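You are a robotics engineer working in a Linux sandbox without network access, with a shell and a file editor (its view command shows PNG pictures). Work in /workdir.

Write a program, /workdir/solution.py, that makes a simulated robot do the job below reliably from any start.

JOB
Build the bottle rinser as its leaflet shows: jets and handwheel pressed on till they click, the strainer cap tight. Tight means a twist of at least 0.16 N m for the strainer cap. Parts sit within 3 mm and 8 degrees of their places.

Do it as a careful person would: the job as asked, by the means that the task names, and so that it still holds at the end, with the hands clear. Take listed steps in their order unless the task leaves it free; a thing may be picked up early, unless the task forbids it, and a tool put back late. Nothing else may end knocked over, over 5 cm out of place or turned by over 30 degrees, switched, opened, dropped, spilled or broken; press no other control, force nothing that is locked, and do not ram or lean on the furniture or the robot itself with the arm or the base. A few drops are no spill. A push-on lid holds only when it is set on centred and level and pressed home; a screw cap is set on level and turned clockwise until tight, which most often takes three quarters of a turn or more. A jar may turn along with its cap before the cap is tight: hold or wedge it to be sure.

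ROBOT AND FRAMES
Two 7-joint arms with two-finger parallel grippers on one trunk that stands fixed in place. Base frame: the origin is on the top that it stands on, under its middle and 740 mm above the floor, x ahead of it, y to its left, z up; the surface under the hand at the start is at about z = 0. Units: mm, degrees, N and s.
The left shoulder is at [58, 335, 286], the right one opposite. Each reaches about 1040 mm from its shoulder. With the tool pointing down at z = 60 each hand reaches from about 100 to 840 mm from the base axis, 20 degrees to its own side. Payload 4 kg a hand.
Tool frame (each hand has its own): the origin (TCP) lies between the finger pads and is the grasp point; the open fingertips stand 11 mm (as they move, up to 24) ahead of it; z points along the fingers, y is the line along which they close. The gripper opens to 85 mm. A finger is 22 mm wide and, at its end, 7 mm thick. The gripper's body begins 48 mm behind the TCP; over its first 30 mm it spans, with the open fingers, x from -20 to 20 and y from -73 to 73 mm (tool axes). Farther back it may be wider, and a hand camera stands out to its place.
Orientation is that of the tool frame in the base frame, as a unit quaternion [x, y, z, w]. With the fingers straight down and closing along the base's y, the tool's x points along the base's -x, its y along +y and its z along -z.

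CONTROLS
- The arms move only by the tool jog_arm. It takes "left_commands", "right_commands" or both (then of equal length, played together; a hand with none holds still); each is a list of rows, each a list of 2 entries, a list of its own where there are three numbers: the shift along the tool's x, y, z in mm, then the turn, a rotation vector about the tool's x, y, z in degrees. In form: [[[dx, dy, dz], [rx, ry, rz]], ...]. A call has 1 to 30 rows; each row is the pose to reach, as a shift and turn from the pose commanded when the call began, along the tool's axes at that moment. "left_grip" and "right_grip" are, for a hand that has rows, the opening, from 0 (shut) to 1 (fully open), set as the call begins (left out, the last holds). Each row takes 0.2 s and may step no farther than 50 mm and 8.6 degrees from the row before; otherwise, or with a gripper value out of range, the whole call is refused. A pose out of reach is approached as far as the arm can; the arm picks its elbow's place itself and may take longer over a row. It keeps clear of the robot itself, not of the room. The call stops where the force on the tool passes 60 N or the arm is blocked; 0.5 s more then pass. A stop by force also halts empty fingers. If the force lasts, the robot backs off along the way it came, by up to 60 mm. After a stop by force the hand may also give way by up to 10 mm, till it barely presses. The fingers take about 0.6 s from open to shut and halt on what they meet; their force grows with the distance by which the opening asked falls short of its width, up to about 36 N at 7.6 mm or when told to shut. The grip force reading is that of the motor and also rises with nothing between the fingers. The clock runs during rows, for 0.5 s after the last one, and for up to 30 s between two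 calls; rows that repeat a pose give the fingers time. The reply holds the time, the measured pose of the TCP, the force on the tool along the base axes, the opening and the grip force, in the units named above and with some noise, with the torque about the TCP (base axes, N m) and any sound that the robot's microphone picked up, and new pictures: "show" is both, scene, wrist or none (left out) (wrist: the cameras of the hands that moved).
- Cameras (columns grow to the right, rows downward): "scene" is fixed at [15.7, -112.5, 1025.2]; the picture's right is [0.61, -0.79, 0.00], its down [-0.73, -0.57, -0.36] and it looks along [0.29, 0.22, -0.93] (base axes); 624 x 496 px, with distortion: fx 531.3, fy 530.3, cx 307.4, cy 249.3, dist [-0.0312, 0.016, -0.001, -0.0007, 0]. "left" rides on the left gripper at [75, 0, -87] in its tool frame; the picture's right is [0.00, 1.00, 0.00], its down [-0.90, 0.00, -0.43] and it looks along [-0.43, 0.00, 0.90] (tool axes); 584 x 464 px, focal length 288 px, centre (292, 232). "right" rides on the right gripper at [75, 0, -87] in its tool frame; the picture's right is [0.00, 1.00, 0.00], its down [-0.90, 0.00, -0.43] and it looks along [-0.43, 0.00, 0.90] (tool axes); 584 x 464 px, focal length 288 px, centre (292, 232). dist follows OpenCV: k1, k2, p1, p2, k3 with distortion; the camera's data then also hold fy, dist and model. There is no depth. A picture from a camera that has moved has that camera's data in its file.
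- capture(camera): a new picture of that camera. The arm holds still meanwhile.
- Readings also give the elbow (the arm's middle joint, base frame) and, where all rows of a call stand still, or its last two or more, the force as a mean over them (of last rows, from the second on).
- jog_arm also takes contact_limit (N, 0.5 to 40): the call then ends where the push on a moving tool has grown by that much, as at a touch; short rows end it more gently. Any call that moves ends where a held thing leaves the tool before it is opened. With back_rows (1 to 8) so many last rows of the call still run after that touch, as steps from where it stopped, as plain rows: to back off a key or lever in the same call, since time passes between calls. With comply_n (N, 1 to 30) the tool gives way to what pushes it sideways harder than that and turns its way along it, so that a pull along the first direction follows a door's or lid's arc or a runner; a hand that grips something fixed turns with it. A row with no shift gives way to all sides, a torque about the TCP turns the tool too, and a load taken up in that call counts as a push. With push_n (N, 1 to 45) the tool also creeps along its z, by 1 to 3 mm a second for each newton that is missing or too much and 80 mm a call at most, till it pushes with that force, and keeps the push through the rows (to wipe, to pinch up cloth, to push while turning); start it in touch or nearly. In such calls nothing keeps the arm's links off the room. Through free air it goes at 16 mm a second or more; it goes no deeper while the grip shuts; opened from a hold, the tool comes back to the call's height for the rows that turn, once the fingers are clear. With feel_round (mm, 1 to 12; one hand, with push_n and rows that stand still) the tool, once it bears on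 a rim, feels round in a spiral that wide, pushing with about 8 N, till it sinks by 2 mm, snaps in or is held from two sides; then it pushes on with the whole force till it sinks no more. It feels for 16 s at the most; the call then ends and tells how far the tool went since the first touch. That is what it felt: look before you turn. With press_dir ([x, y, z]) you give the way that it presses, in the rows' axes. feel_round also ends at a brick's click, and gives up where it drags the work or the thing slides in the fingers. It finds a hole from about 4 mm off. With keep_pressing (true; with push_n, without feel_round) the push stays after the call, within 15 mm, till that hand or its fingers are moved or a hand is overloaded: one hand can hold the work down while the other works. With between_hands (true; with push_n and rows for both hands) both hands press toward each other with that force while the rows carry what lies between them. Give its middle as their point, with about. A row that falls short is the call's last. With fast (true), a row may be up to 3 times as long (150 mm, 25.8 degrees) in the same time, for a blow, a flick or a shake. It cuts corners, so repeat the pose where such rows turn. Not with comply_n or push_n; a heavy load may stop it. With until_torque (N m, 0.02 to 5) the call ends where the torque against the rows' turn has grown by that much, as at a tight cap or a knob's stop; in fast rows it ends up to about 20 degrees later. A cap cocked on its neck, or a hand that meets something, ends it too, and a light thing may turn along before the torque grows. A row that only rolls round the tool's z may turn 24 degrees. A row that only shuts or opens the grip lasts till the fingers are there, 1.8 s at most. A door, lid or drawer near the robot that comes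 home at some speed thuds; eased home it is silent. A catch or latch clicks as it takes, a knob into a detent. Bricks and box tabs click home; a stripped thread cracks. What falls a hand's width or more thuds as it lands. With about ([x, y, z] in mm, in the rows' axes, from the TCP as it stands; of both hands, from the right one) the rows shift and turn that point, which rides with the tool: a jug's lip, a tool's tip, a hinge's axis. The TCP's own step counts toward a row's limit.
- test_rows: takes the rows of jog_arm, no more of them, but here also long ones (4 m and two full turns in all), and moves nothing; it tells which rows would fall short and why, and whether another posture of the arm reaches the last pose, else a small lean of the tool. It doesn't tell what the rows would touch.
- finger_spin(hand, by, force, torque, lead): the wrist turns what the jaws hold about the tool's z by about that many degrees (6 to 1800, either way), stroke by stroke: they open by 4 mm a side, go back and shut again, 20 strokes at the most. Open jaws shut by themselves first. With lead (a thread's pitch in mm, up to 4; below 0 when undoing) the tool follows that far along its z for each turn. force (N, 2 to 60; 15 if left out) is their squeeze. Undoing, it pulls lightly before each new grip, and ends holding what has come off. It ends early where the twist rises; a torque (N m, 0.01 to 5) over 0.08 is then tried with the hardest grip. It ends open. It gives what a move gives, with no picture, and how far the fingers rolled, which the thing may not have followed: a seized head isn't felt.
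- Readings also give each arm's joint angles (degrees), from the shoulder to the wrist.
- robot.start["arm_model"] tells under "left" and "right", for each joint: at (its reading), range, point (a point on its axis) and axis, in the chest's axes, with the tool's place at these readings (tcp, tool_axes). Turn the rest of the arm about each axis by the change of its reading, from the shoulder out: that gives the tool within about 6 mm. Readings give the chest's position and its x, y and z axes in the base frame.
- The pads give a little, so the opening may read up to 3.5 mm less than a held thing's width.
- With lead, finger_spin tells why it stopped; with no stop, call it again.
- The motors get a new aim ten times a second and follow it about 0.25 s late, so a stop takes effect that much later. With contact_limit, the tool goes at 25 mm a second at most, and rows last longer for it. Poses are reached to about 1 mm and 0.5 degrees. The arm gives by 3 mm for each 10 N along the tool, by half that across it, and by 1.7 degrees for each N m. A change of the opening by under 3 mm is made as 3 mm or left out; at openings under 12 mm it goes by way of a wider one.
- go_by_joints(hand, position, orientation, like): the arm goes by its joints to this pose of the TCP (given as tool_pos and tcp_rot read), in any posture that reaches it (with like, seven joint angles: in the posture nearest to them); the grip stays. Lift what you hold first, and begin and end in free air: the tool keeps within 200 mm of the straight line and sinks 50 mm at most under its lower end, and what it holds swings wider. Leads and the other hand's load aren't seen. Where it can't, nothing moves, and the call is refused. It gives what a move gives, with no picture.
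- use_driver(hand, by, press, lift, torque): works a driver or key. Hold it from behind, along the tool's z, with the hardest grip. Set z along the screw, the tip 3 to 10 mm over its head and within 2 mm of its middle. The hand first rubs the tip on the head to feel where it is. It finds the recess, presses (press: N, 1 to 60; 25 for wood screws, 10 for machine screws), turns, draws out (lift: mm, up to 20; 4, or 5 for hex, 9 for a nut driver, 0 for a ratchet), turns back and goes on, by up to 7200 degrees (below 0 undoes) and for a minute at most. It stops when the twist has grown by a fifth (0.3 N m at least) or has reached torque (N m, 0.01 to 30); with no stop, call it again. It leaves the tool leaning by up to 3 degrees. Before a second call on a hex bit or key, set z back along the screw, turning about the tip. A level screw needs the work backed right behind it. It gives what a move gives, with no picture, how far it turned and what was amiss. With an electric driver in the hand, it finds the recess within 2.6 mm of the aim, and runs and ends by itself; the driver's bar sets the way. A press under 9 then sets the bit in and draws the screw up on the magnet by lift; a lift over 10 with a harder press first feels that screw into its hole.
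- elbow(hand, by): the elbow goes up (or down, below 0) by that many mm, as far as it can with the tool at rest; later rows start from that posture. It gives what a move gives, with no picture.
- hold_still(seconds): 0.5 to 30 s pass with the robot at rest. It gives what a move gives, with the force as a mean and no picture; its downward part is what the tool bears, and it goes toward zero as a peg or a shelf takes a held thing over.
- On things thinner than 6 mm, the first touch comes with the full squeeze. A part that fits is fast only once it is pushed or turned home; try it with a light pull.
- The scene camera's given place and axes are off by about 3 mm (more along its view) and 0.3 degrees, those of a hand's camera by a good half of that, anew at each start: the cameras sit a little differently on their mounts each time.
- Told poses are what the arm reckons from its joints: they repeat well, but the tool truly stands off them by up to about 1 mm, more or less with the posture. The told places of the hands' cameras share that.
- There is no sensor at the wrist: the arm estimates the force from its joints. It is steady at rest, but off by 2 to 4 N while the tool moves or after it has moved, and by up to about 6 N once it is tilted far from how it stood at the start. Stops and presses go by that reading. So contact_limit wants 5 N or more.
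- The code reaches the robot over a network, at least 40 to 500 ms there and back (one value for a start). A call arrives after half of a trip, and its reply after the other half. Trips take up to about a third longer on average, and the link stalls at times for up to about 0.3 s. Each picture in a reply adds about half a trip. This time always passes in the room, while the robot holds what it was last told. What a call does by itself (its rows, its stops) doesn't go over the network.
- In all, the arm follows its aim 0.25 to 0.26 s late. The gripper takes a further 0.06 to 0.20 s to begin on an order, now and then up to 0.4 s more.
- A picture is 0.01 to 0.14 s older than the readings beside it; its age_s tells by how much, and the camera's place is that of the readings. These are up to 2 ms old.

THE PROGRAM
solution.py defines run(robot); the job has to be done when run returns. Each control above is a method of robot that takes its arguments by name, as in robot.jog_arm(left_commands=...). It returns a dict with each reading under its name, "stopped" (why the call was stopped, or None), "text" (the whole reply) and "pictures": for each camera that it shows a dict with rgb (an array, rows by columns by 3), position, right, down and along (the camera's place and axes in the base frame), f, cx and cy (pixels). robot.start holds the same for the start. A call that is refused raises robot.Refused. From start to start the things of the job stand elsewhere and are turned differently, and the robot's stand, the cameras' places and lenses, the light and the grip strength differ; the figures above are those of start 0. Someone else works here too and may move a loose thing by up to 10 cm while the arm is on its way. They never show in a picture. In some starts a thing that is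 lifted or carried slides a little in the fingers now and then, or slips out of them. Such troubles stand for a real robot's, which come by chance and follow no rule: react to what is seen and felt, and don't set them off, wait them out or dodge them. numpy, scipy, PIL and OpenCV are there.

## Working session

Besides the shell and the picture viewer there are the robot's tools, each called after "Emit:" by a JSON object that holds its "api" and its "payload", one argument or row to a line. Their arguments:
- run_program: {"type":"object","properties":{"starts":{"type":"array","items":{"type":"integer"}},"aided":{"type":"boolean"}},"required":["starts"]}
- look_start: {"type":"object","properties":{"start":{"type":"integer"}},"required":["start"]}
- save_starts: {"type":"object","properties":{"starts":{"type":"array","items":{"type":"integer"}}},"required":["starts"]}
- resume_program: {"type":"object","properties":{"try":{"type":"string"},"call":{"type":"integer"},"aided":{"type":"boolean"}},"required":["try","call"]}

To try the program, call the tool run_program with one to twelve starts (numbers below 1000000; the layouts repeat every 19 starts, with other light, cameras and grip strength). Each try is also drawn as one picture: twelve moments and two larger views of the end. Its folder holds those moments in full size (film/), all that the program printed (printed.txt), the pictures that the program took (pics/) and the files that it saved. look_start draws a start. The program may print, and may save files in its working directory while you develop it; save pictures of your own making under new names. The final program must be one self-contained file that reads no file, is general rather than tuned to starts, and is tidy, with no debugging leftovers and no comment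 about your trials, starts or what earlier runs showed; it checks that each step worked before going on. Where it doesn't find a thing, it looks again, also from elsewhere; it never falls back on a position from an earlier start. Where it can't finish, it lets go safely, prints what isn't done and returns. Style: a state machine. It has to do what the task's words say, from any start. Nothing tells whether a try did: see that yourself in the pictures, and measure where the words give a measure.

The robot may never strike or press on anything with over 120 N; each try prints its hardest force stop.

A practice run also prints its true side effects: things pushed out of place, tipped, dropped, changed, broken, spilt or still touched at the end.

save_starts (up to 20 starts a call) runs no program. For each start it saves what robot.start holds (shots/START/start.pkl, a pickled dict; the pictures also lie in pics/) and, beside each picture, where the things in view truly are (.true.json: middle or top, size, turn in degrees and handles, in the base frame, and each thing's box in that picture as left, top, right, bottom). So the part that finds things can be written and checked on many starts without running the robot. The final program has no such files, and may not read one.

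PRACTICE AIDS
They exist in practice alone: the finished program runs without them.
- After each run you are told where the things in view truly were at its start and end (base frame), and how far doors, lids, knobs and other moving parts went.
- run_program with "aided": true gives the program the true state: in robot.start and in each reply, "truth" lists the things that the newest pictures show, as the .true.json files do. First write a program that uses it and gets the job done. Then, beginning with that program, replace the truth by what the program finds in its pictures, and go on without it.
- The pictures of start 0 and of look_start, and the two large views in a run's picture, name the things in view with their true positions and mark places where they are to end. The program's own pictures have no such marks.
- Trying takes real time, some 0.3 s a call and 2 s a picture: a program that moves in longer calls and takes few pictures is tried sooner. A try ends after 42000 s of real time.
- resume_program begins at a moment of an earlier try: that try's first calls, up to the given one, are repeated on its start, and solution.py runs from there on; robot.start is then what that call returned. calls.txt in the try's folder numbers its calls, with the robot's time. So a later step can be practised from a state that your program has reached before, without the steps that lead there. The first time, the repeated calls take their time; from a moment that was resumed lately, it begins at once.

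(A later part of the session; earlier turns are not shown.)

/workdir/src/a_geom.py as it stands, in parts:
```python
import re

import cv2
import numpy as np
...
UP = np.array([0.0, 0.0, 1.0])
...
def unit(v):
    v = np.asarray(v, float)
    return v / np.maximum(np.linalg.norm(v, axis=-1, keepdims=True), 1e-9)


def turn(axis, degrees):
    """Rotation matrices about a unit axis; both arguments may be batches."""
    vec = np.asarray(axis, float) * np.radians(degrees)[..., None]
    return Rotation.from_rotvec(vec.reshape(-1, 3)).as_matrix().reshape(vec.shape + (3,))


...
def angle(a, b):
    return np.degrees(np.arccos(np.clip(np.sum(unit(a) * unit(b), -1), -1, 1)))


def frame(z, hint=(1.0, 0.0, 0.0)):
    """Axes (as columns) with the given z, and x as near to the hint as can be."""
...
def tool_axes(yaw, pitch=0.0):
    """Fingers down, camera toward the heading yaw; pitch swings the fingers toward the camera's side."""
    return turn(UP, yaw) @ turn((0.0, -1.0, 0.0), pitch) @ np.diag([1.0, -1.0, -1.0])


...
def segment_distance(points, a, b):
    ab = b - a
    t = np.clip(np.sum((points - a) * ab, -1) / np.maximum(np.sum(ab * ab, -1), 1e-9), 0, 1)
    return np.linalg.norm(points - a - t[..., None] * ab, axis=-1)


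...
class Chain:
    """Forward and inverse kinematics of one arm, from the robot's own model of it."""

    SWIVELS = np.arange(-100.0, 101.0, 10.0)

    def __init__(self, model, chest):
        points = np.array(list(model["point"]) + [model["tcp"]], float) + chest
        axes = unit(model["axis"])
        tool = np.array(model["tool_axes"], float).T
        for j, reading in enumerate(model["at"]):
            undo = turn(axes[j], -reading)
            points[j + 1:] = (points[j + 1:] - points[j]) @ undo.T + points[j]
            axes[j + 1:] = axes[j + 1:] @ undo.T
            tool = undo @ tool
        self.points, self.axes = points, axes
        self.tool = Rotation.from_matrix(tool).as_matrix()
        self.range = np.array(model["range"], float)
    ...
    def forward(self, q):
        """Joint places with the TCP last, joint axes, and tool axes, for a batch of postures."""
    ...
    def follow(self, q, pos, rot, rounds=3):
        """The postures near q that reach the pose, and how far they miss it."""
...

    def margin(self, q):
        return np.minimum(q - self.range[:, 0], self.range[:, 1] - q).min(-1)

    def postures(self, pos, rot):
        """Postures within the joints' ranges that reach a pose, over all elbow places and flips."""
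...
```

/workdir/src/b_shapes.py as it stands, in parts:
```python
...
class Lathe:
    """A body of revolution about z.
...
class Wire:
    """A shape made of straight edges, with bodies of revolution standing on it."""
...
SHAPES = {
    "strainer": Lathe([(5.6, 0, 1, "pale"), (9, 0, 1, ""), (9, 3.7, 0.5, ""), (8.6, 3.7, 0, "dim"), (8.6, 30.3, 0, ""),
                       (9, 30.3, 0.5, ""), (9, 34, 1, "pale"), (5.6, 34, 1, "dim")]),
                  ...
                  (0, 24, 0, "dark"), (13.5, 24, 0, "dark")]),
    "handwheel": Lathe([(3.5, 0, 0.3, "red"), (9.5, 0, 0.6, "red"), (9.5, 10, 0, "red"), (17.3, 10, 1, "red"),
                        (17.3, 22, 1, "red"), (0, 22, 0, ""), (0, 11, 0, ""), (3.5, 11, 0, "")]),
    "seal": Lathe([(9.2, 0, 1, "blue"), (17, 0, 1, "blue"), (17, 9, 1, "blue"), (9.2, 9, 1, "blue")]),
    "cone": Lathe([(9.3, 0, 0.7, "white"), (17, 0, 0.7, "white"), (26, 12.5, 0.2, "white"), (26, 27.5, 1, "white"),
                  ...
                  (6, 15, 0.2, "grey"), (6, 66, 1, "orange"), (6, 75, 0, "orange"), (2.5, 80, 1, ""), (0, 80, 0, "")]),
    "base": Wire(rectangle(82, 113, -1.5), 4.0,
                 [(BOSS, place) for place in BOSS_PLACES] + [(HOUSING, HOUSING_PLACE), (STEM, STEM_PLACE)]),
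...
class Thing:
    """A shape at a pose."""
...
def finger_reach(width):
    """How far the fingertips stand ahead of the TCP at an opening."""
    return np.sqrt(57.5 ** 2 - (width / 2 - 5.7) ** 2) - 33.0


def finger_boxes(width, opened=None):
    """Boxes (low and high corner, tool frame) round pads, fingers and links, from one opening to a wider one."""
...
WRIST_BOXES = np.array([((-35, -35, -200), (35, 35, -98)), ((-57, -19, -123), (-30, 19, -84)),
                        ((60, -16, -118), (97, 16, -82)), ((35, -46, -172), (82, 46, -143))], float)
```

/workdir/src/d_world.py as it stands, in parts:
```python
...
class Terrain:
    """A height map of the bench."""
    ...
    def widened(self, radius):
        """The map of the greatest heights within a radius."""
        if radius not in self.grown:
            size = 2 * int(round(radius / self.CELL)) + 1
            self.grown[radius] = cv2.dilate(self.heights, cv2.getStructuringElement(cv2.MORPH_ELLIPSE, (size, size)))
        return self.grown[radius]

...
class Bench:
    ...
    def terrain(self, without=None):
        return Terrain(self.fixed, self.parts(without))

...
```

View /workdir/tmp/a.png

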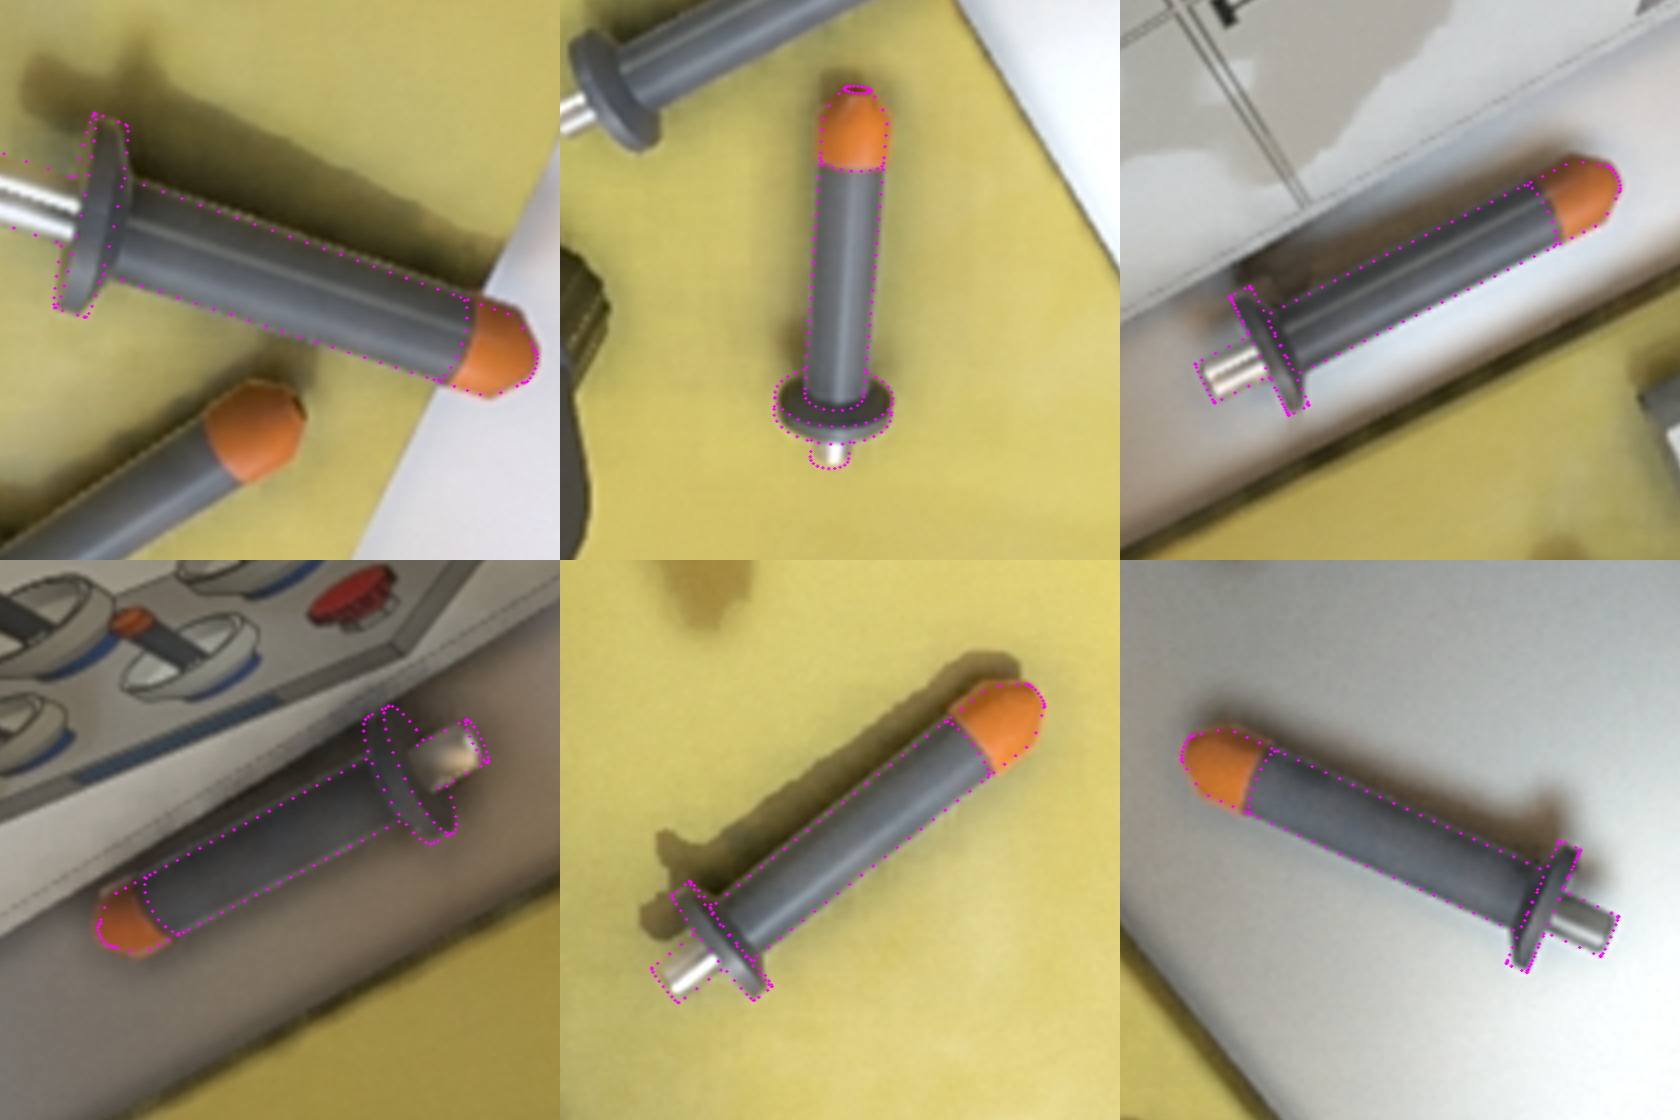

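```bash
cd /workdir && python3 - <<'E'
p='src/b_shapes.py'; s=open(p).read()
a=s.index('    "seal": Lathe('); b=s.index('    "base": Wire(')
s=s[:a]+'''    "seal": Lathe([(9, 0, 0.3, "blue"), (16.7, 0, 1, "blue"), (17.05, 9, 1, "blue"), (9, 9, 0.7, "blue")]),
    "cone": Lathe([(9.2, 0, 0.3, "white"), (17.3, 0, 0.7, "white"), (26, 12.5, 0.2, "white"), (26, 28, 1, "white"),
                   (23, 28, 1, "white"), (23, 14, 0, "white"), (15.5, 5, 0, "white"), (9.2, 5, 0.7, "")]),
    "jet": Lathe([(0, 0, 0, ""), (3.6, 0, 0.3, ""), (3.6, 11, 0, "grey"), (12, 11, 1, "grey"), (12, 13.5, 0.7, "grey"),
                  (9.5, 15.5, 0, "grey"), (6.5, 15.5, 0, "grey"), (6.5, 67, 1, "orange"), (6.9, 74.5, 0, "orange"),
                  (2.6, 80, 0.7, ""), (0, 80, 0, "")]),
'''+s[b:]
open(p,'w').write(s)
E
python3 - < tmp/c7.py | grep -E '^(jet|seal|cone)'; python3 - < tmp/c5.py | grep close | cut -c1-330
```

```text
cone ['side', 26.0, 12.0] 176 dr,dz [0.05 0.  ] clear 0.97 mad 0.22
cone ['side', 26.0, 24.0] 86 dr,dz [0.05 0.  ] clear 0.98 mad 0.21
cone [17.3, 0.0] 55 dr,dz [ 0.53 -0.18] clear 0.92 mad 0.29
cone [23.0, 28.0] 1425 dr,dz [-0.09 -0.02] clear 0.98 mad 0.31
cone [26.0, 12.5] 658 dr,dz [-0.03  0.06] clear 0.94 mad 0.24
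cone [26.0, 28.0] 1613 dr,dz [-0.14  0.34] clear 0.97 mad 0.28
cone [9.2, 0.0] 307 dr,dz [0.19 1.08] clear 0.96 mad 0.76
cone [9.2, 5.0] 510 dr,dz [-0.19  0.02] clear 0.98 mad 0.29
jet ['side', 11.0, 12.0] 48 dr,dz [0.06 0.08] clear 0.95 mad 0.28
jet ['side', 12.0, 12.0] 48 dr,dz [-0.05  0.  ] clear 0.97 mad 0.34
jet ['side', 3.0, 72.0] 48 dr,dz [0.03 0.03] clear 0.97 mad 0.23
jet ['side', 4.0, 0.0] 160 dr,dz [-0.1 -0. ] clear 0.93 mad 0.56
jet ['side', 5.0, 72.0] 48 dr,dz [0.1  0.08] clear 0.97 mad 0.28
jet ['side', 6.0, 12.0] 71 dr,dz [ 0.09 -0.  ] clear 0.95 mad 0.18
jet ['side', 6.0, 24.0] 118 dr,dz [ 0.03 -0.  ] clear 0.96 mad 0.13
jet ['side', 6.0, 36.0] 116 dr,dz [ 0.03 -0.  ] clear 0.96 mad 0.13
jet ['side', 6.0, 48.0] 125 dr,dz [-0.03 -0.  ] clear 0.95 mad 0.16
jet ['side', 6.0, 60.0] 82 dr,dz [-0.03 -0.  ] clear 0.94 mad 0.17
jet ['side', 6.0, 72.0] 48 dr,dz [0.08 0.07] clear 0.97 mad 0.30
jet ['side', 7.0, 12.0] 63 dr,dz [0.1 0. ] clear 0.96 mad 0.16
jet ['side', 7.0, 24.0] 122 dr,dz [ 0.03 -0.  ] clear 0.96 mad 0.16
jet ['side', 7.0, 36.0] 124 dr,dz [0. 0.] clear 0.95 mad 0.15
jet ['side', 7.0, 48.0] 115 dr,dz [-0. -0.] clear 0.96 mad 0.15
jet ['side', 7.0, 60.0] 158 dr,dz [ 0.07 -0.1 ] clear 0.96 mad 0.30
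jet ['side', 7.0, 72.0] 48 dr,dz [-0.13  0.01] clear 0.97 mad 0.32
jet [12.0, 11.0] 528 dr,dz [-0.11 -0.04] clear 0.93 mad 0.24
jet [12.0, 13.5] 474 dr,dz [-0.13  0.45] clear 0.93 mad 0.31
jet [2.6, 80.0] 337 dr,dz [ 0.18 -0.16] clear 0.96 mad 0.25
jet [3.6, 0.0] 368 dr,dz [-0.42  0.15] clear 0.83 mad 0.62
jet [6.5, 67.0] 264 dr,dz [ 0.23 -0.21] clear 0.96 mad 0.25
seal ['side', 17.0, 0.0] 192 dr,dz [-0.04  0.  ] clear 0.98 mad 0.20
seal [16.7, 0.0] 442 dr,dz [-0.38 -0.02] clear 0.96 mad 0.42
seal [17.05, 9.0] 1056 dr,dz [ 0.08 -0.15] clear 0.97 mad 0.26
seal [9.0, 0.0] 234 dr,dz [0.33 1.44] clear 0.91 mad 0.60
seal [9.0, 9.0] 576 dr,dz [-0.35 -0.16] clear 0.95 mad 0.56
close: jet 0.70 [1, 1, 1] 94/95; jet 0.71 [2, 1, 0] 94/95; jet 0.47 [1, 0, 0] 94/95; jet 0.62 [1, 0, 0] 94/95; seal 0.97 [1, 0, 0] 0/0; seal 0.83 [-1, -1, -1] 0/0; seal 0.83 [-1, 0, 0] 0/0; seal 0.71 [0, 0, 1] 39/39; hand 0.62 [1, 1, 0] 0/0; cap 0.86 [1, 1, 0] 0/0; cone 0.82 [-2, 0, 0] 0/0; cone 0.95 [-1, -1, 0] 0/0; cone 0.90 [
close: jet 0.67 [1, 0, 0] 93/95; jet 0.71 [0, 0, 0] 94/95; jet 0.70 [0, 0, 0] 94/95; jet 0.61 [1, -1, 1] 93/95; seal 0.96 [0, 1, 0] 0/0; seal 0.81 [1, 1, 0] 0/0; seal 0.70 [0, 1, 0] 0/0; seal 0.79 [0, 1, 3] 47/45; hand 0.58 [0, 0, 0] 0/0; cap 0.77 [0, 0, 0] 0/0; cone 0.92 [0, 1, 1] 0/0; cone 0.90 [0, 1, 0] 0/0; cone 0.68 [1, 1, 
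close: jet 0.71 [-1, -1, 1] 94/95; jet 0.68 [0, 0, 1] 94/95; jet 0.69 [0, 0, 1] 94/95; jet 0.66 [0, -1, 1] 95/95; seal 0.92 [-1, 1, 0] 0/0; seal 0.97 [0, 0, 0] 0/0; seal 0.81 [-1, 1, -1] 0/0; seal 0.83 [-1, 1, 0] 0/0; hand 0.63 [0, 0, 0] 0/0; cap 0.67 [0, 0, 2] 89/90; cone 0.94 [-1, 1, 0] 1/0; cone 0.94 [-1, 1, 0] 0/0; cone 0.69
```

```bash
cd /workdir && sed -i 's/(12, 13.5, 0.7, "grey")/(12, 14, 0.7, "grey")/' src/b_shapes.py && python3 - <<'E'
p='src/a_geom.py'; s=open(p).read()
s=s.replace('''import re

import cv2''','''import enum
import functools
import heapq
import re
from collections import namedtuple

import cv2''')
s=s.replace('''    def margin(self, q):''','''    def balls(self, q):
        """Balls (x, y, z, radius) round the upper arm, the forearm, the wrist and the gripper."""
        places = self.forward(q)[0]
        link, share, radius = self.BALLS.T
        start, end = places[:, link.astype(int)], places[:, link.astype(int) + 2]
        centres = start + share[:, None] * (end - start)
        return np.dstack([centres, np.broadcast_to(radius, centres.shape[:2])])

    def margin(self, q):''')
s=s.replace('''    SWIVELS = np.arange(-100.0, 101.0, 10.0)
''','''    SWIVELS = np.arange(-100.0, 101.0, 10.0)
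    # The joint at which a link begins, a share of the link's length, and the arm's radius there.
    BALLS = np.array([(1, 0.5, 50), (1, 0.67, 50), (1, 0.83, 55), (1, 1, 60), (3, 0.2, 50), (3, 0.4, 45), (3, 0.6, 45),
                      (3, 0.8, 45), (3, 1, 48), (5, 0.18, 45), (5, 0.36, 42), (5, 0.55, 85), (5, 0.75, 90), (5, 0.95, 55)])
    LINKS = 11
''')
open(p,'w').write(s)
E
cat > src/e_plan.py <<'E'


# ---------------------------------------------------------------- planning

# width, shut: the part's width where it is gripped, and the opening asked to hold it.
# band, heights, contact: the stretch of its axis that has this width, places to grip, and the wanted length of contact.
# mouth, entered, home: the level of its foot over the plate when on its seat's rim, when let go, and when fitted.
Spec = namedtuple("Spec", "width shut band heights contact mouth entered home")
SPECS = {"strainer": Spec(17.6, 14.0, (1, 33), (19, 24, 28), 10, 22.4, 8.0, 3.0),
         "cap": Spec(34.6, 28.0, (1, 26), (13, 18), 15, 22.4, 18.0, 12.0),
         "handwheel": Spec(35.6, 28.0, (10, 22), (16,), 11, 19.7, 14.0, 10.0),
         "seal": Spec(34.0, 32.3, (0.5, 8.5), (4.5,), 7, 12.4, 11.0, 0.0),
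         "cone": Spec(52.0, 48.0, (12.5, 28), (20,), 13, 12.4, 9.0, 9.0),
         "jet": Spec(13.6, 0.0, (17, 74), (42, 52, 60), 20, 12.4, 6.0, 3.0)}
RELEASE = 9.0
SPINS = turn(UP, np.arange(0.0, 360.0, 10.0))
BOOM = np.linspace((30, 0, 100, 45), (-130, 0, 780, 55), 14)

Choice = namedtuple("Choice", "cost index pos rot q")
Grasp = namedtuple("Grasp", "cost part pos rot q opening direct")


class Trouble(Exception):
    """Something didn't go as planned."""


def shell(boxes, step):
    """Points on the faces of boxes."""
    points = []
    for low, high in boxes:
        lines = [np.linspace(a, b, int(np.ceil((b - a) / step)) + 1) for a, b in zip(low, high)]
        grid = np.stack(np.meshgrid(*lines), -1).reshape(-1, 3)
        points.append(grid[(np.isclose(grid, low) | np.isclose(grid, high)).any(1)])
    return np.concatenate(points)


@functools.lru_cache(maxsize=None)
def gripper(width, opened):
    """Points (tool frame) on the fingers and on the rest of the hand, as it opens from one width to another."""
    boxes = finger_boxes(width, opened)
    fingers = [0, 1, 5, 6]
    return shell(boxes[fingers], 3.5), shell(np.concatenate([np.delete(boxes, fingers, 0), WRIST_BOXES]), 8.0)


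@functools.lru_cache(maxsize=None)
def holds(kind):
    """Ways to hold a part, in groups of one pitch and height: its axes, its feet (tool frame) and their costs."""
    spec, groups = SPECS[kind], []
    tip = finger_reach(spec.width)
    spots = np.array([(x, 0, tip - depth) for x in (0, -3, 3, -6, 6) for depth in (2.5, 3.5, 5, 6.5, 8, 10, 13, 17)])
    line = np.arange(spec.band[0] + 0.25, spec.band[1], 0.5)
    for pitch in range(-100, 101, 10):
        rot = tool_axes(0.0, pitch).T
        for height in spec.heights:
            feet = spots - height * rot[:, 2]
            x, _, z = np.moveaxis(feet[:, None] + line[:, None] * rot[:, 2], 2, 0)
            inside = np.minimum(11 - np.abs(x), np.minimum(tip - z, z - tip + 37))
            length = 0.5 * (inside > 0).sum(1)
            cost = (4 * np.maximum(0, 1 - length / spec.contact) + 0.3 * np.maximum(0, min(6, spec.contact / 2) - inside.max(1))
                    + 0.03 * np.abs(spots[:, 0]) + (pitch / 50) ** 2 + 0.005 * abs(pitch) + 0.5 * (pitch < -20))
            good = length > 0.5 * spec.contact
            groups.append((rot, feet[good], cost[good]))
    return groups


def spun(thing, rot):
    """The tool's axes, over all spins about a part's axis, when the part has the given axes in the tool's frame."""
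    return frame(thing.axis, UP) @ SPINS @ rot.T


def way_in(rot):
    """The direction, as near to upward as can be, from which open fingers come down over a part."""
    return unit(UP - rot[2, 1] * rot[:, 1])


class Planner:
    """Plans for one arm, clear of the terrain, of the camera's boom and of the other arm."""

    # For the fingers and for the rest of the hand: the least height over the terrain, and the cost of coming
    # within each radius of it. Nothing may come within the first radius.
    MARGINS = ((1.4, ((0, 6.0), (2, 3.0), (4, 1.0), (8, 0.4))), (4.0, ((6, 6.0), (10, 1.5), (16, 0.5))))

    def __init__(self, arm, other, terrain, firm=None):
        self.arm, self.chain, self.terrain, self.firm = arm, arm.chain, terrain, firm or terrain
        self.obstacles = np.concatenate([BOOM, other.chain.balls(other.q)[0], other.column()])

    def crowding(self, body, pos, rot):
        """The cost of the hand's nearness to things, for a batch of poses; endless where it meets firm ones."""
        cost = np.zeros(len(pos))
        for points, (least, grades) in zip(body, self.MARGINS):
            world = pos[:, None] + points @ rot.transpose(0, 2, 1)
            cells, level = Terrain.cells(world), world[..., 2] - least
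            cost[(level < self.firm.widened(grades[0][0])[cells]).any(1)] = np.inf
            for radius, price in grades:
                cost += price * (level < self.terrain.widened(radius)[cells]).any(1)
            cost += 0.5 * np.maximum(0, (self.terrain.heights[cells] - level).max(1))
        return cost

    def room(self, q):
        """How far the arm's links keep from everything, for a batch of postures."""
        balls = self.chain.balls(q)
        links = balls[:, :Chain.LINKS]
        over = (links[..., 2] - links[..., 3] - self.terrain.height(links, 44)).min(1)
        apart = np.linalg.norm(balls[:, :, None, :3] - self.obstacles[:, :3], axis=3)
        return np.minimum(over, (apart - balls[..., 3:] - self.obstacles[:, 3]).min((1, 2)))

    def posture(self, pos, rot):
        """The best posture for a pose and its cost, which is endless if there is none."""
        q = self.chain.postures(pos, rot)
        if not len(q):
            return None, np.inf
        room, margin = self.room(q), self.chain.margin(q)
        cost = (np.maximum(0, 680 - self.chain.forward(q)[0][:, 3, 2]) / 300 + (np.maximum(0, 16 - margin) / 9) ** 2
                + np.maximum(0, 50 - room) / 30 + 0.6 * (q[:, 5] < 0) + 0.6 * (q[:, 1] < -10)
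                + np.abs(q[:, [0, 2, 4]]).sum(1) / 700 + np.abs(q - self.arm.q).max(1) / 500)
        cost[(room < 8) | (margin < 3)] = np.inf
        return q[cost.argmin()], cost.min()

    def choose(self, pos, rot, prior, body, further=None):
        """The cheapest of many tool poses, or None. further(index, posture) gives a cost that is slow to reckon."""
        order = np.argsort(prior)
        best, queue = Choice(np.inf, *[None] * 4), []
        for start in range(0, len(order), 24):
            batch = order[start:start + 24]
            for cost, index in zip(prior[batch] + self.crowding(body, pos[batch], rot[batch]), batch):
                heapq.heappush(queue, (cost, index))
            floor = prior[order[start + 24]] if start + 24 < len(order) else np.inf
            while queue and queue[0][0] <= floor and queue[0][0] < best.cost - 0.5:
                cost, index = heapq.heappop(queue)
                q, strain = self.posture(pos[index], rot[index])
                cost += strain
                if further and cost < best.cost:
                    cost += further(index, q)
                if cost < best.cost:
                    best = Choice(cost, index, pos[index], rot[index], q)
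            if floor >= best.cost - 0.5:
                break
        return best if best.cost < np.inf else None

    def lift(self, points, pos, rot, least, way=UP):
        """How far from a pose, along a way, points of the tool's frame stand well clear of the terrain."""
        lifts = np.arange(least, 180.0, 4.0)
        world = pos + points @ rot.T + lifts[:, None, None] * way
        clear = (world[..., 2] > self.terrain.height(world, 6) + 13).all(1)
        return lifts[np.argmax(clear)]

    def shifted(self, q, pos, rot):
        """The posture that the arm comes to on a short way from q to a pose, or None if it can't."""
        q, miss = self.chain.follow(q, pos, rot, 6)
        return q[0] if miss[0] < 1 and self.chain.margin(q)[0] > 1 and self.room(q)[0] > 0 else None

    def vantage(self, point, depth, side, hint):
        """A pose, turned about like the hint, from which the hand's camera shows a point well."""
        pitches = np.repeat((-50, -35, -20, 0, 15, 30, 45), 24)
        rot = tool_axes(np.tile(np.arange(0.0, 360.0, 15.0), 7), pitches)
        pos = point - rot @ (49 - 0.3 * depth, side, depth)
        prior = angle(rot[..., 1], hint[:, 1]) / 120 + ((pitches - 8) / 30) ** 2
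        width = int(self.arm.width)
        points = np.concatenate(gripper(width, width))
        return self.choose(pos, rot, prior, gripper(width, width),
                           lambda i, q: np.inf if self.lift(points, pos[i], rot[i], 0.0) or not
                           self.clears(points, pos[i][None], rot[i][None], 6, 13).all() else 0.0)

    def placing(self, held, goals):
        """A pose that brings a held part to one of the goals, given with their costs; index tells which."""
        width = SPECS[held.kind].width
        rot = np.concatenate([spun(goal, frame(held.axis)) for goal, _ in goals])
        pos = np.repeat([goal.pos for goal, _ in goals], len(SPINS), 0) - rot @ held.pos
        prior = np.repeat([cost for _, cost in goals], len(SPINS)) + 3 * np.abs(rot[:, 2, 1]) + 0.5 * (1 + rot[:, 2, 2])
        usable = np.flatnonzero((rot[:, 2, 2] < 0.2) & (np.abs(rot[:, 2, 1]) < 0.5))
        pos, rot = pos[usable], rot[usable]
        best = self.choose(pos, rot, prior[usable], gripper(width, width + RELEASE),
                           lambda i, q: np.inf if self.shifted(q, pos[i] + 70 * UP, rot[i]) is None else 0.0)
        return best and best._replace(index=usable[best.index] // len(SPINS))

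    def upright(self, point, width, opened):
        """A pose, fingers down, with the fingertips at a point."""
        rot = SPINS @ tool_axes(0.0)
        pos = np.tile(point + finger_reach(width) * UP, (len(rot), 1))
        return self.choose(pos, rot, np.zeros(len(rot)), gripper(width, opened))

    def grasp(self, part, goals, direct, noise):
        """The best grasp of a part from which it can be brought to one of the goals, or None."""
        spec, options, placings = SPECS[part.kind], [], {}
        tip = finger_reach(spec.width)
        corners = np.array([(x, y * (spec.width / 2 + 5), tip) for x in (-11, 11) for y in (-1, 1)])
        for group, (axes, feet, costs) in enumerate(holds(part.kind)):
            rots = spun(part, axes)
            for rot in rots[(rots[:, 2, 2] < -0.25) & (np.abs(rots[:, 2, 1]) < 0.8)]:
                places = part.pos - feet @ rot.T
                world = places[:, None] + corners @ rot.T
                free = np.flatnonzero((world[..., 2] > self.firm.height(world) + 1.4).all(1))
                lean = (angle(rot[:, 2], -UP) / 50) ** 2 + abs(rot[2, 1]) + noise()
                options += [(places[i], rot, costs[i] + lean, group, Thing(part.kind, feet[i], axes))
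                            for i in free[np.argsort(costs[free])[:3]]]
        if not options:
            return None
        pos, rot, prior, groups, helds = (np.array(column) for column in zip(*options))
        found = []
        for gap, price in ((9.0, 0.0), (5.0, 0.8), (3.0, 2.0)):
            if found and found[-1].cost < price + prior.min() + 1.5:
                break
            body = gripper(spec.width, spec.width + 2 * gap)

            def further(i, q):
                path = pos[i] + np.array([8.0, 18.0, 30.0, 60.0])[:, None] * way_in(rot[i])
                if self.shifted(q, path[-1], rot[i]) is None:
                    return np.inf
                key = groups[i], round(helds[i].pos[0] / 4), round(helds[i].pos[2] / 4)
                if key not in placings:
                    placings[key] = self.placing(helds[i], goals)
                swept = self.crowding(body, path, np.tile(rot[i], (len(path), 1, 1))).max()
                return 0.3 * swept + (placings[key].cost if placings[key] else np.inf)

            best = self.choose(pos, rot, prior + price, body, further)
            if best:
                found.append(Grasp(best.cost, part, best.pos, best.rot, best.q, spec.width + 2 * gap, direct))
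        return min(found, key=lambda grasp: grasp.cost, default=None)

    def clears(self, points, pos, rot, radius, height):
        world = pos[:, None] + points @ rot.transpose(0, 2, 1)
        return (world[..., 2] > self.terrain.height(world, radius) + height).all(1)

    def leg_cost(self, points, start, end):
        """What a move by the joints costs beyond its length: endless if it would meet something or stray."""
        q = np.linspace(start, end, int(np.abs(end - start).max() / 2.5) + 3)
        places, _, rot = self.chain.forward(q)
        pos = places[:, 7]
        if (segment_distance(pos, pos[0], pos[-1]).max() > 170 or pos[:, 2].min() < min(pos[0, 2], pos[-1, 2]) - 35
                or self.room(q)[1:].min() < 0 or not self.clears(points, pos, rot, 4, 4)[1:].all()):
            return np.inf
        gone = np.abs(q - start).max(1)
        midway = np.minimum(gone, gone[-1] - gone) > 7
        return 0.0 if self.clears(points, pos[midway], rot[midway], 18, 16).all() else 150.0

    def route(self, points, goal, banned):
        """Postures by which the arm can go from where it is to a goal posture, or None."""
        start = self.chain.follow(self.arm.q, self.arm.pos, self.arm.rot)[0][0]
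        nodes = [start, goal]
        for q, lifts in ((start, (40, 90, 160)), (goal, (40, 90, 160)), ((start + goal) / 2, (0, 70, 160))):
            places, _, rot = self.chain.forward(q)
            level = places[0, 7] if lifts[0] else np.append(places[0, 7, :2], max(self.arm.pos[2], 170.0))
            nodes += [self.shifted(q, level + lift * UP, rot[0]) for lift in lifts]
        rest = self.posture(self.arm.rest, tool_axes(90.0 * self.arm.side))[0]
        nodes += [] if rest is None else [np.append(rest[:6], roll) for roll in (start[6], goal[6])]
        nodes = [node for node in nodes if node is not None]
        queue, reached = [(0.0, (0,), True)], set()
        while queue:
            cost, path, checked = heapq.heappop(queue)
            if path[-1] in reached or cost == np.inf:
                continue
            if not checked:
                leg = nodes[path[-2]], nodes[path[-1]]
                if not any(np.abs(np.subtract(leg, other)).max() < 3 for other in banned):
                    heapq.heappush(queue, (cost + self.leg_cost(points, *leg), path, True))
                continue
            if path[-1] == 1:
                return [nodes[index] for index in path]
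            reached.add(path[-1])
            for index, node in enumerate(nodes):
                heapq.heappush(queue, (cost + 15 + np.abs(node - nodes[path[-1]]).max(), path + (index,), False))
        return None
E
python3 - <<'E'
p='/workdir/src/e_plan.py'; s=open(p).read()
s=s.replace('''                           lambda i, q: np.inf if self.lift(points, pos[i], rot[i], 0.0) or not
                           self.clears(points, pos[i][None], rot[i][None], 6, 13).all() else 0.0)''','''                           lambda i, q: 0.0 if self.clears(points, pos[[i]], rot[[i]], 10, 16)[0] else np.inf)''')
open(p,'w').write(s)
E
```

```text
(no output)
```

```bash
cd /workdir && ls && wc -l src/*.py && cat src/a_geom.py
```

```text
dev.py
lib0.py
pics
runs
shots
solution.py
src
start0
tmp
tools.py
  154 src/a_geom.py
  220 src/b_shapes.py
  179 src/c_vision.py
  418 src/d_world.py
  261 src/e_plan.py
 1232 total
import enum
import functools
import heapq
import re
from collections import namedtuple

import cv2
import numpy as np
from scipy import ndimage
from scipy.spatial.transform import Rotation

UP = np.array([0.0, 0.0, 1.0])
HANDS = ("left", "right")
SIDE = {"left": 1.0, "right": -1.0}


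# ---------------------------------------------------------------- geometry

def unit(v):
    v = np.asarray(v, float)
    return v / np.maximum(np.linalg.norm(v, axis=-1, keepdims=True), 1e-9)


def turn(axis, degrees):
    """Rotation matrices about a unit axis; both arguments may be batches."""
    vec = np.asarray(axis, float) * np.radians(degrees)[..., None]
    return Rotation.from_rotvec(vec.reshape(-1, 3)).as_matrix().reshape(vec.shape + (3,))


def heading(degrees):
    a = np.radians(degrees)
    return np.stack([np.cos(a), np.sin(a), np.zeros_like(a)], -1)


def angle(a, b):
    return np.degrees(np.arccos(np.clip(np.sum(unit(a) * unit(b), -1), -1, 1)))


def frame(z, hint=(1.0, 0.0, 0.0)):
    """Axes (as columns) with the given z, and x as near to the hint as can be."""
    x = np.asarray(hint, float) - np.dot(hint, z) * z
    if np.linalg.norm(x) < 1e-6:
        x = np.cross(z, (0.3, 0.9, 0.1))
    x = unit(x)
    return np.stack([x, np.cross(z, x), z], 1)


def align(a, b):
    """The least rotation that takes direction a to direction b."""
    axis = np.cross(a, b)
    return turn(unit(axis) if np.linalg.norm(axis) > 1e-9 else frame(a)[:, 0], angle(a, b))


def tool_axes(yaw, pitch=0.0):
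    """Fingers down, camera toward the heading yaw; pitch swings the fingers toward the camera's side."""
    return turn(UP, yaw) @ turn((0.0, -1.0, 0.0), pitch) @ np.diag([1.0, -1.0, -1.0])


def wrap(degrees):
    return (degrees + 180.0) % 360.0 - 180.0


def segment_distance(points, a, b):
    ab = b - a
    t = np.clip(np.sum((points - a) * ab, -1) / np.maximum(np.sum(ab * ab, -1), 1e-9), 0, 1)
    return np.linalg.norm(points - a - t[..., None] * ab, axis=-1)


# ---------------------------------------------------------------- arm kinematics

class Chain:
    """Forward and inverse kinematics of one arm, from the robot's own model of it."""

    SWIVELS = np.arange(-100.0, 101.0, 10.0)
    # The joint at which a link begins, a share of the link's length, and the arm's radius there.
    BALLS = np.array([(1, 0.5, 50), (1, 0.67, 50), (1, 0.83, 55), (1, 1, 60), (3, 0.2, 50), (3, 0.4, 45), (3, 0.6, 45),
                      (3, 0.8, 45), (3, 1, 48), (5, 0.18, 45), (5, 0.36, 42), (5, 0.55, 85), (5, 0.75, 90), (5, 0.95, 55)])
    LINKS = 11

    def __init__(self, model, chest):
        points = np.array(list(model["point"]) + [model["tcp"]], float) + chest
        axes = unit(model["axis"])
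        tool = np.array(model["tool_axes"], float).T
        for j, reading in enumerate(model["at"]):
            undo = turn(axes[j], -reading)
            points[j + 1:] = (points[j + 1:] - points[j]) @ undo.T + points[j]
            axes[j + 1:] = axes[j + 1:] @ undo.T
            tool = undo @ tool
        self.points, self.axes = points, axes
        self.tool = Rotation.from_matrix(tool).as_matrix()
        self.range = np.array(model["range"], float)
        self.signs = np.sign(axes.sum(1))
        self.shoulder = np.array([points[0, 0], points[0, 1], points[1, 2]])
        self.upper, self.fore, self.hand = np.diff(points[[1, 3, 5, 7], 2])

    def forward(self, q):
        """Joint places with the TCP last, joint axes, and tool axes, for a batch of postures."""
        q = np.atleast_2d(q)
        rot = np.tile(np.eye(3), (len(q), 1, 1))
        places, axes = [np.tile(self.points[0], (len(q), 1))], []
        for j in range(7):
            axes.append(rot @ self.axes[j])
            rot = rot @ turn(self.axes[j], q[:, j])
            places.append(places[-1] + rot @ (self.points[j + 1] - self.points[j]))
        return np.stack(places, 1), np.stack(axes, 1), rot @ self.tool

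    def follow(self, q, pos, rot, rounds=3):
        """The postures near q that reach the pose, and how far they miss it."""
        q = np.array(np.atleast_2d(q), float)
        for _ in range(rounds):
            places, axes, now = self.forward(q)
            twist = Rotation.from_matrix(rot @ now.transpose(0, 2, 1)).as_rotvec()
            error = np.concatenate([pos - places[:, 7], 300.0 * twist], 1)
            jac = np.concatenate([np.cross(axes, places[:, 7:] - places[:, :7]), 300.0 * axes], 2)
            gram = jac.transpose(0, 2, 1) @ jac + 25.0 * np.eye(6)
            q += np.degrees(jac @ np.linalg.solve(gram, error[..., None]))[..., 0].clip(-20, 20)
        return q, np.linalg.norm(pos - self.forward(q)[0][:, 7], axis=1)

    def balls(self, q):
        """Balls (x, y, z, radius) round the upper arm, the forearm, the wrist and the gripper."""
        places = self.forward(q)[0]
        link, share, radius = self.BALLS.T
        start, end = places[:, link.astype(int)], places[:, link.astype(int) + 2]
        centres = start + share[:, None] * (end - start)
        return np.dstack([centres, np.broadcast_to(radius, centres.shape[:2])])

    def margin(self, q):
        return np.minimum(q - self.range[:, 0], self.range[:, 1] - q).min(-1)

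    def postures(self, pos, rot):
        """Postures within the joints' ranges that reach a pose, over all elbow places and flips."""
        wrist = pos - self.hand * rot[:, 2]
        span = np.linalg.norm(wrist - self.shoulder)
        along = (self.upper ** 2 - self.fore ** 2 + span ** 2) / (2 * span)
        if abs(along) >= self.upper:
            return np.zeros((0, 7))
        line = (wrist - self.shoulder) / span
        rim = turn(line, self.SWIVELS) @ frame(line, UP)[:, 0]
        elbow = self.shoulder + along * line + np.sqrt(self.upper ** 2 - along ** 2) * rim
        chain, angles = np.eye(3), []
        for direction in (unit(elbow - self.shoulder), unit(wrist - elbow), rot[:, 2]):
            local = (direction[..., None, :] @ chain)[..., 0, :]
            angles += [np.degrees(np.arctan2(local[:, 1], local[:, 0])), angle(local, UP)]
            chain = chain @ turn(UP, angles[-2]) @ turn((0.0, 1.0, 0.0), angles[-1])
        rest = chain.transpose(0, 2, 1) @ rot @ self.tool.T
        q = np.stack(angles + [np.degrees(np.arctan2(rest[:, 1, 0], rest[:, 0, 0]))], 1)
        q = np.concatenate([q, q * (1, -1, 1, 1, 1, 1, 1) + (180, 0, 180, 0, 0, 0, 0)])
        q = np.concatenate([q, q * (1, 1, 1, 1, 1, -1, 1) + (0, 0, 0, 0, 180, 0, 180)])
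        q = wrap(q * self.signs)
        q = q[self.margin(q) > -3.0]
        if not len(q):
            return q
        q, miss = self.follow(q, pos, rot)
        return q[(miss < 1.0) & (self.margin(q) > 0.0)]
```

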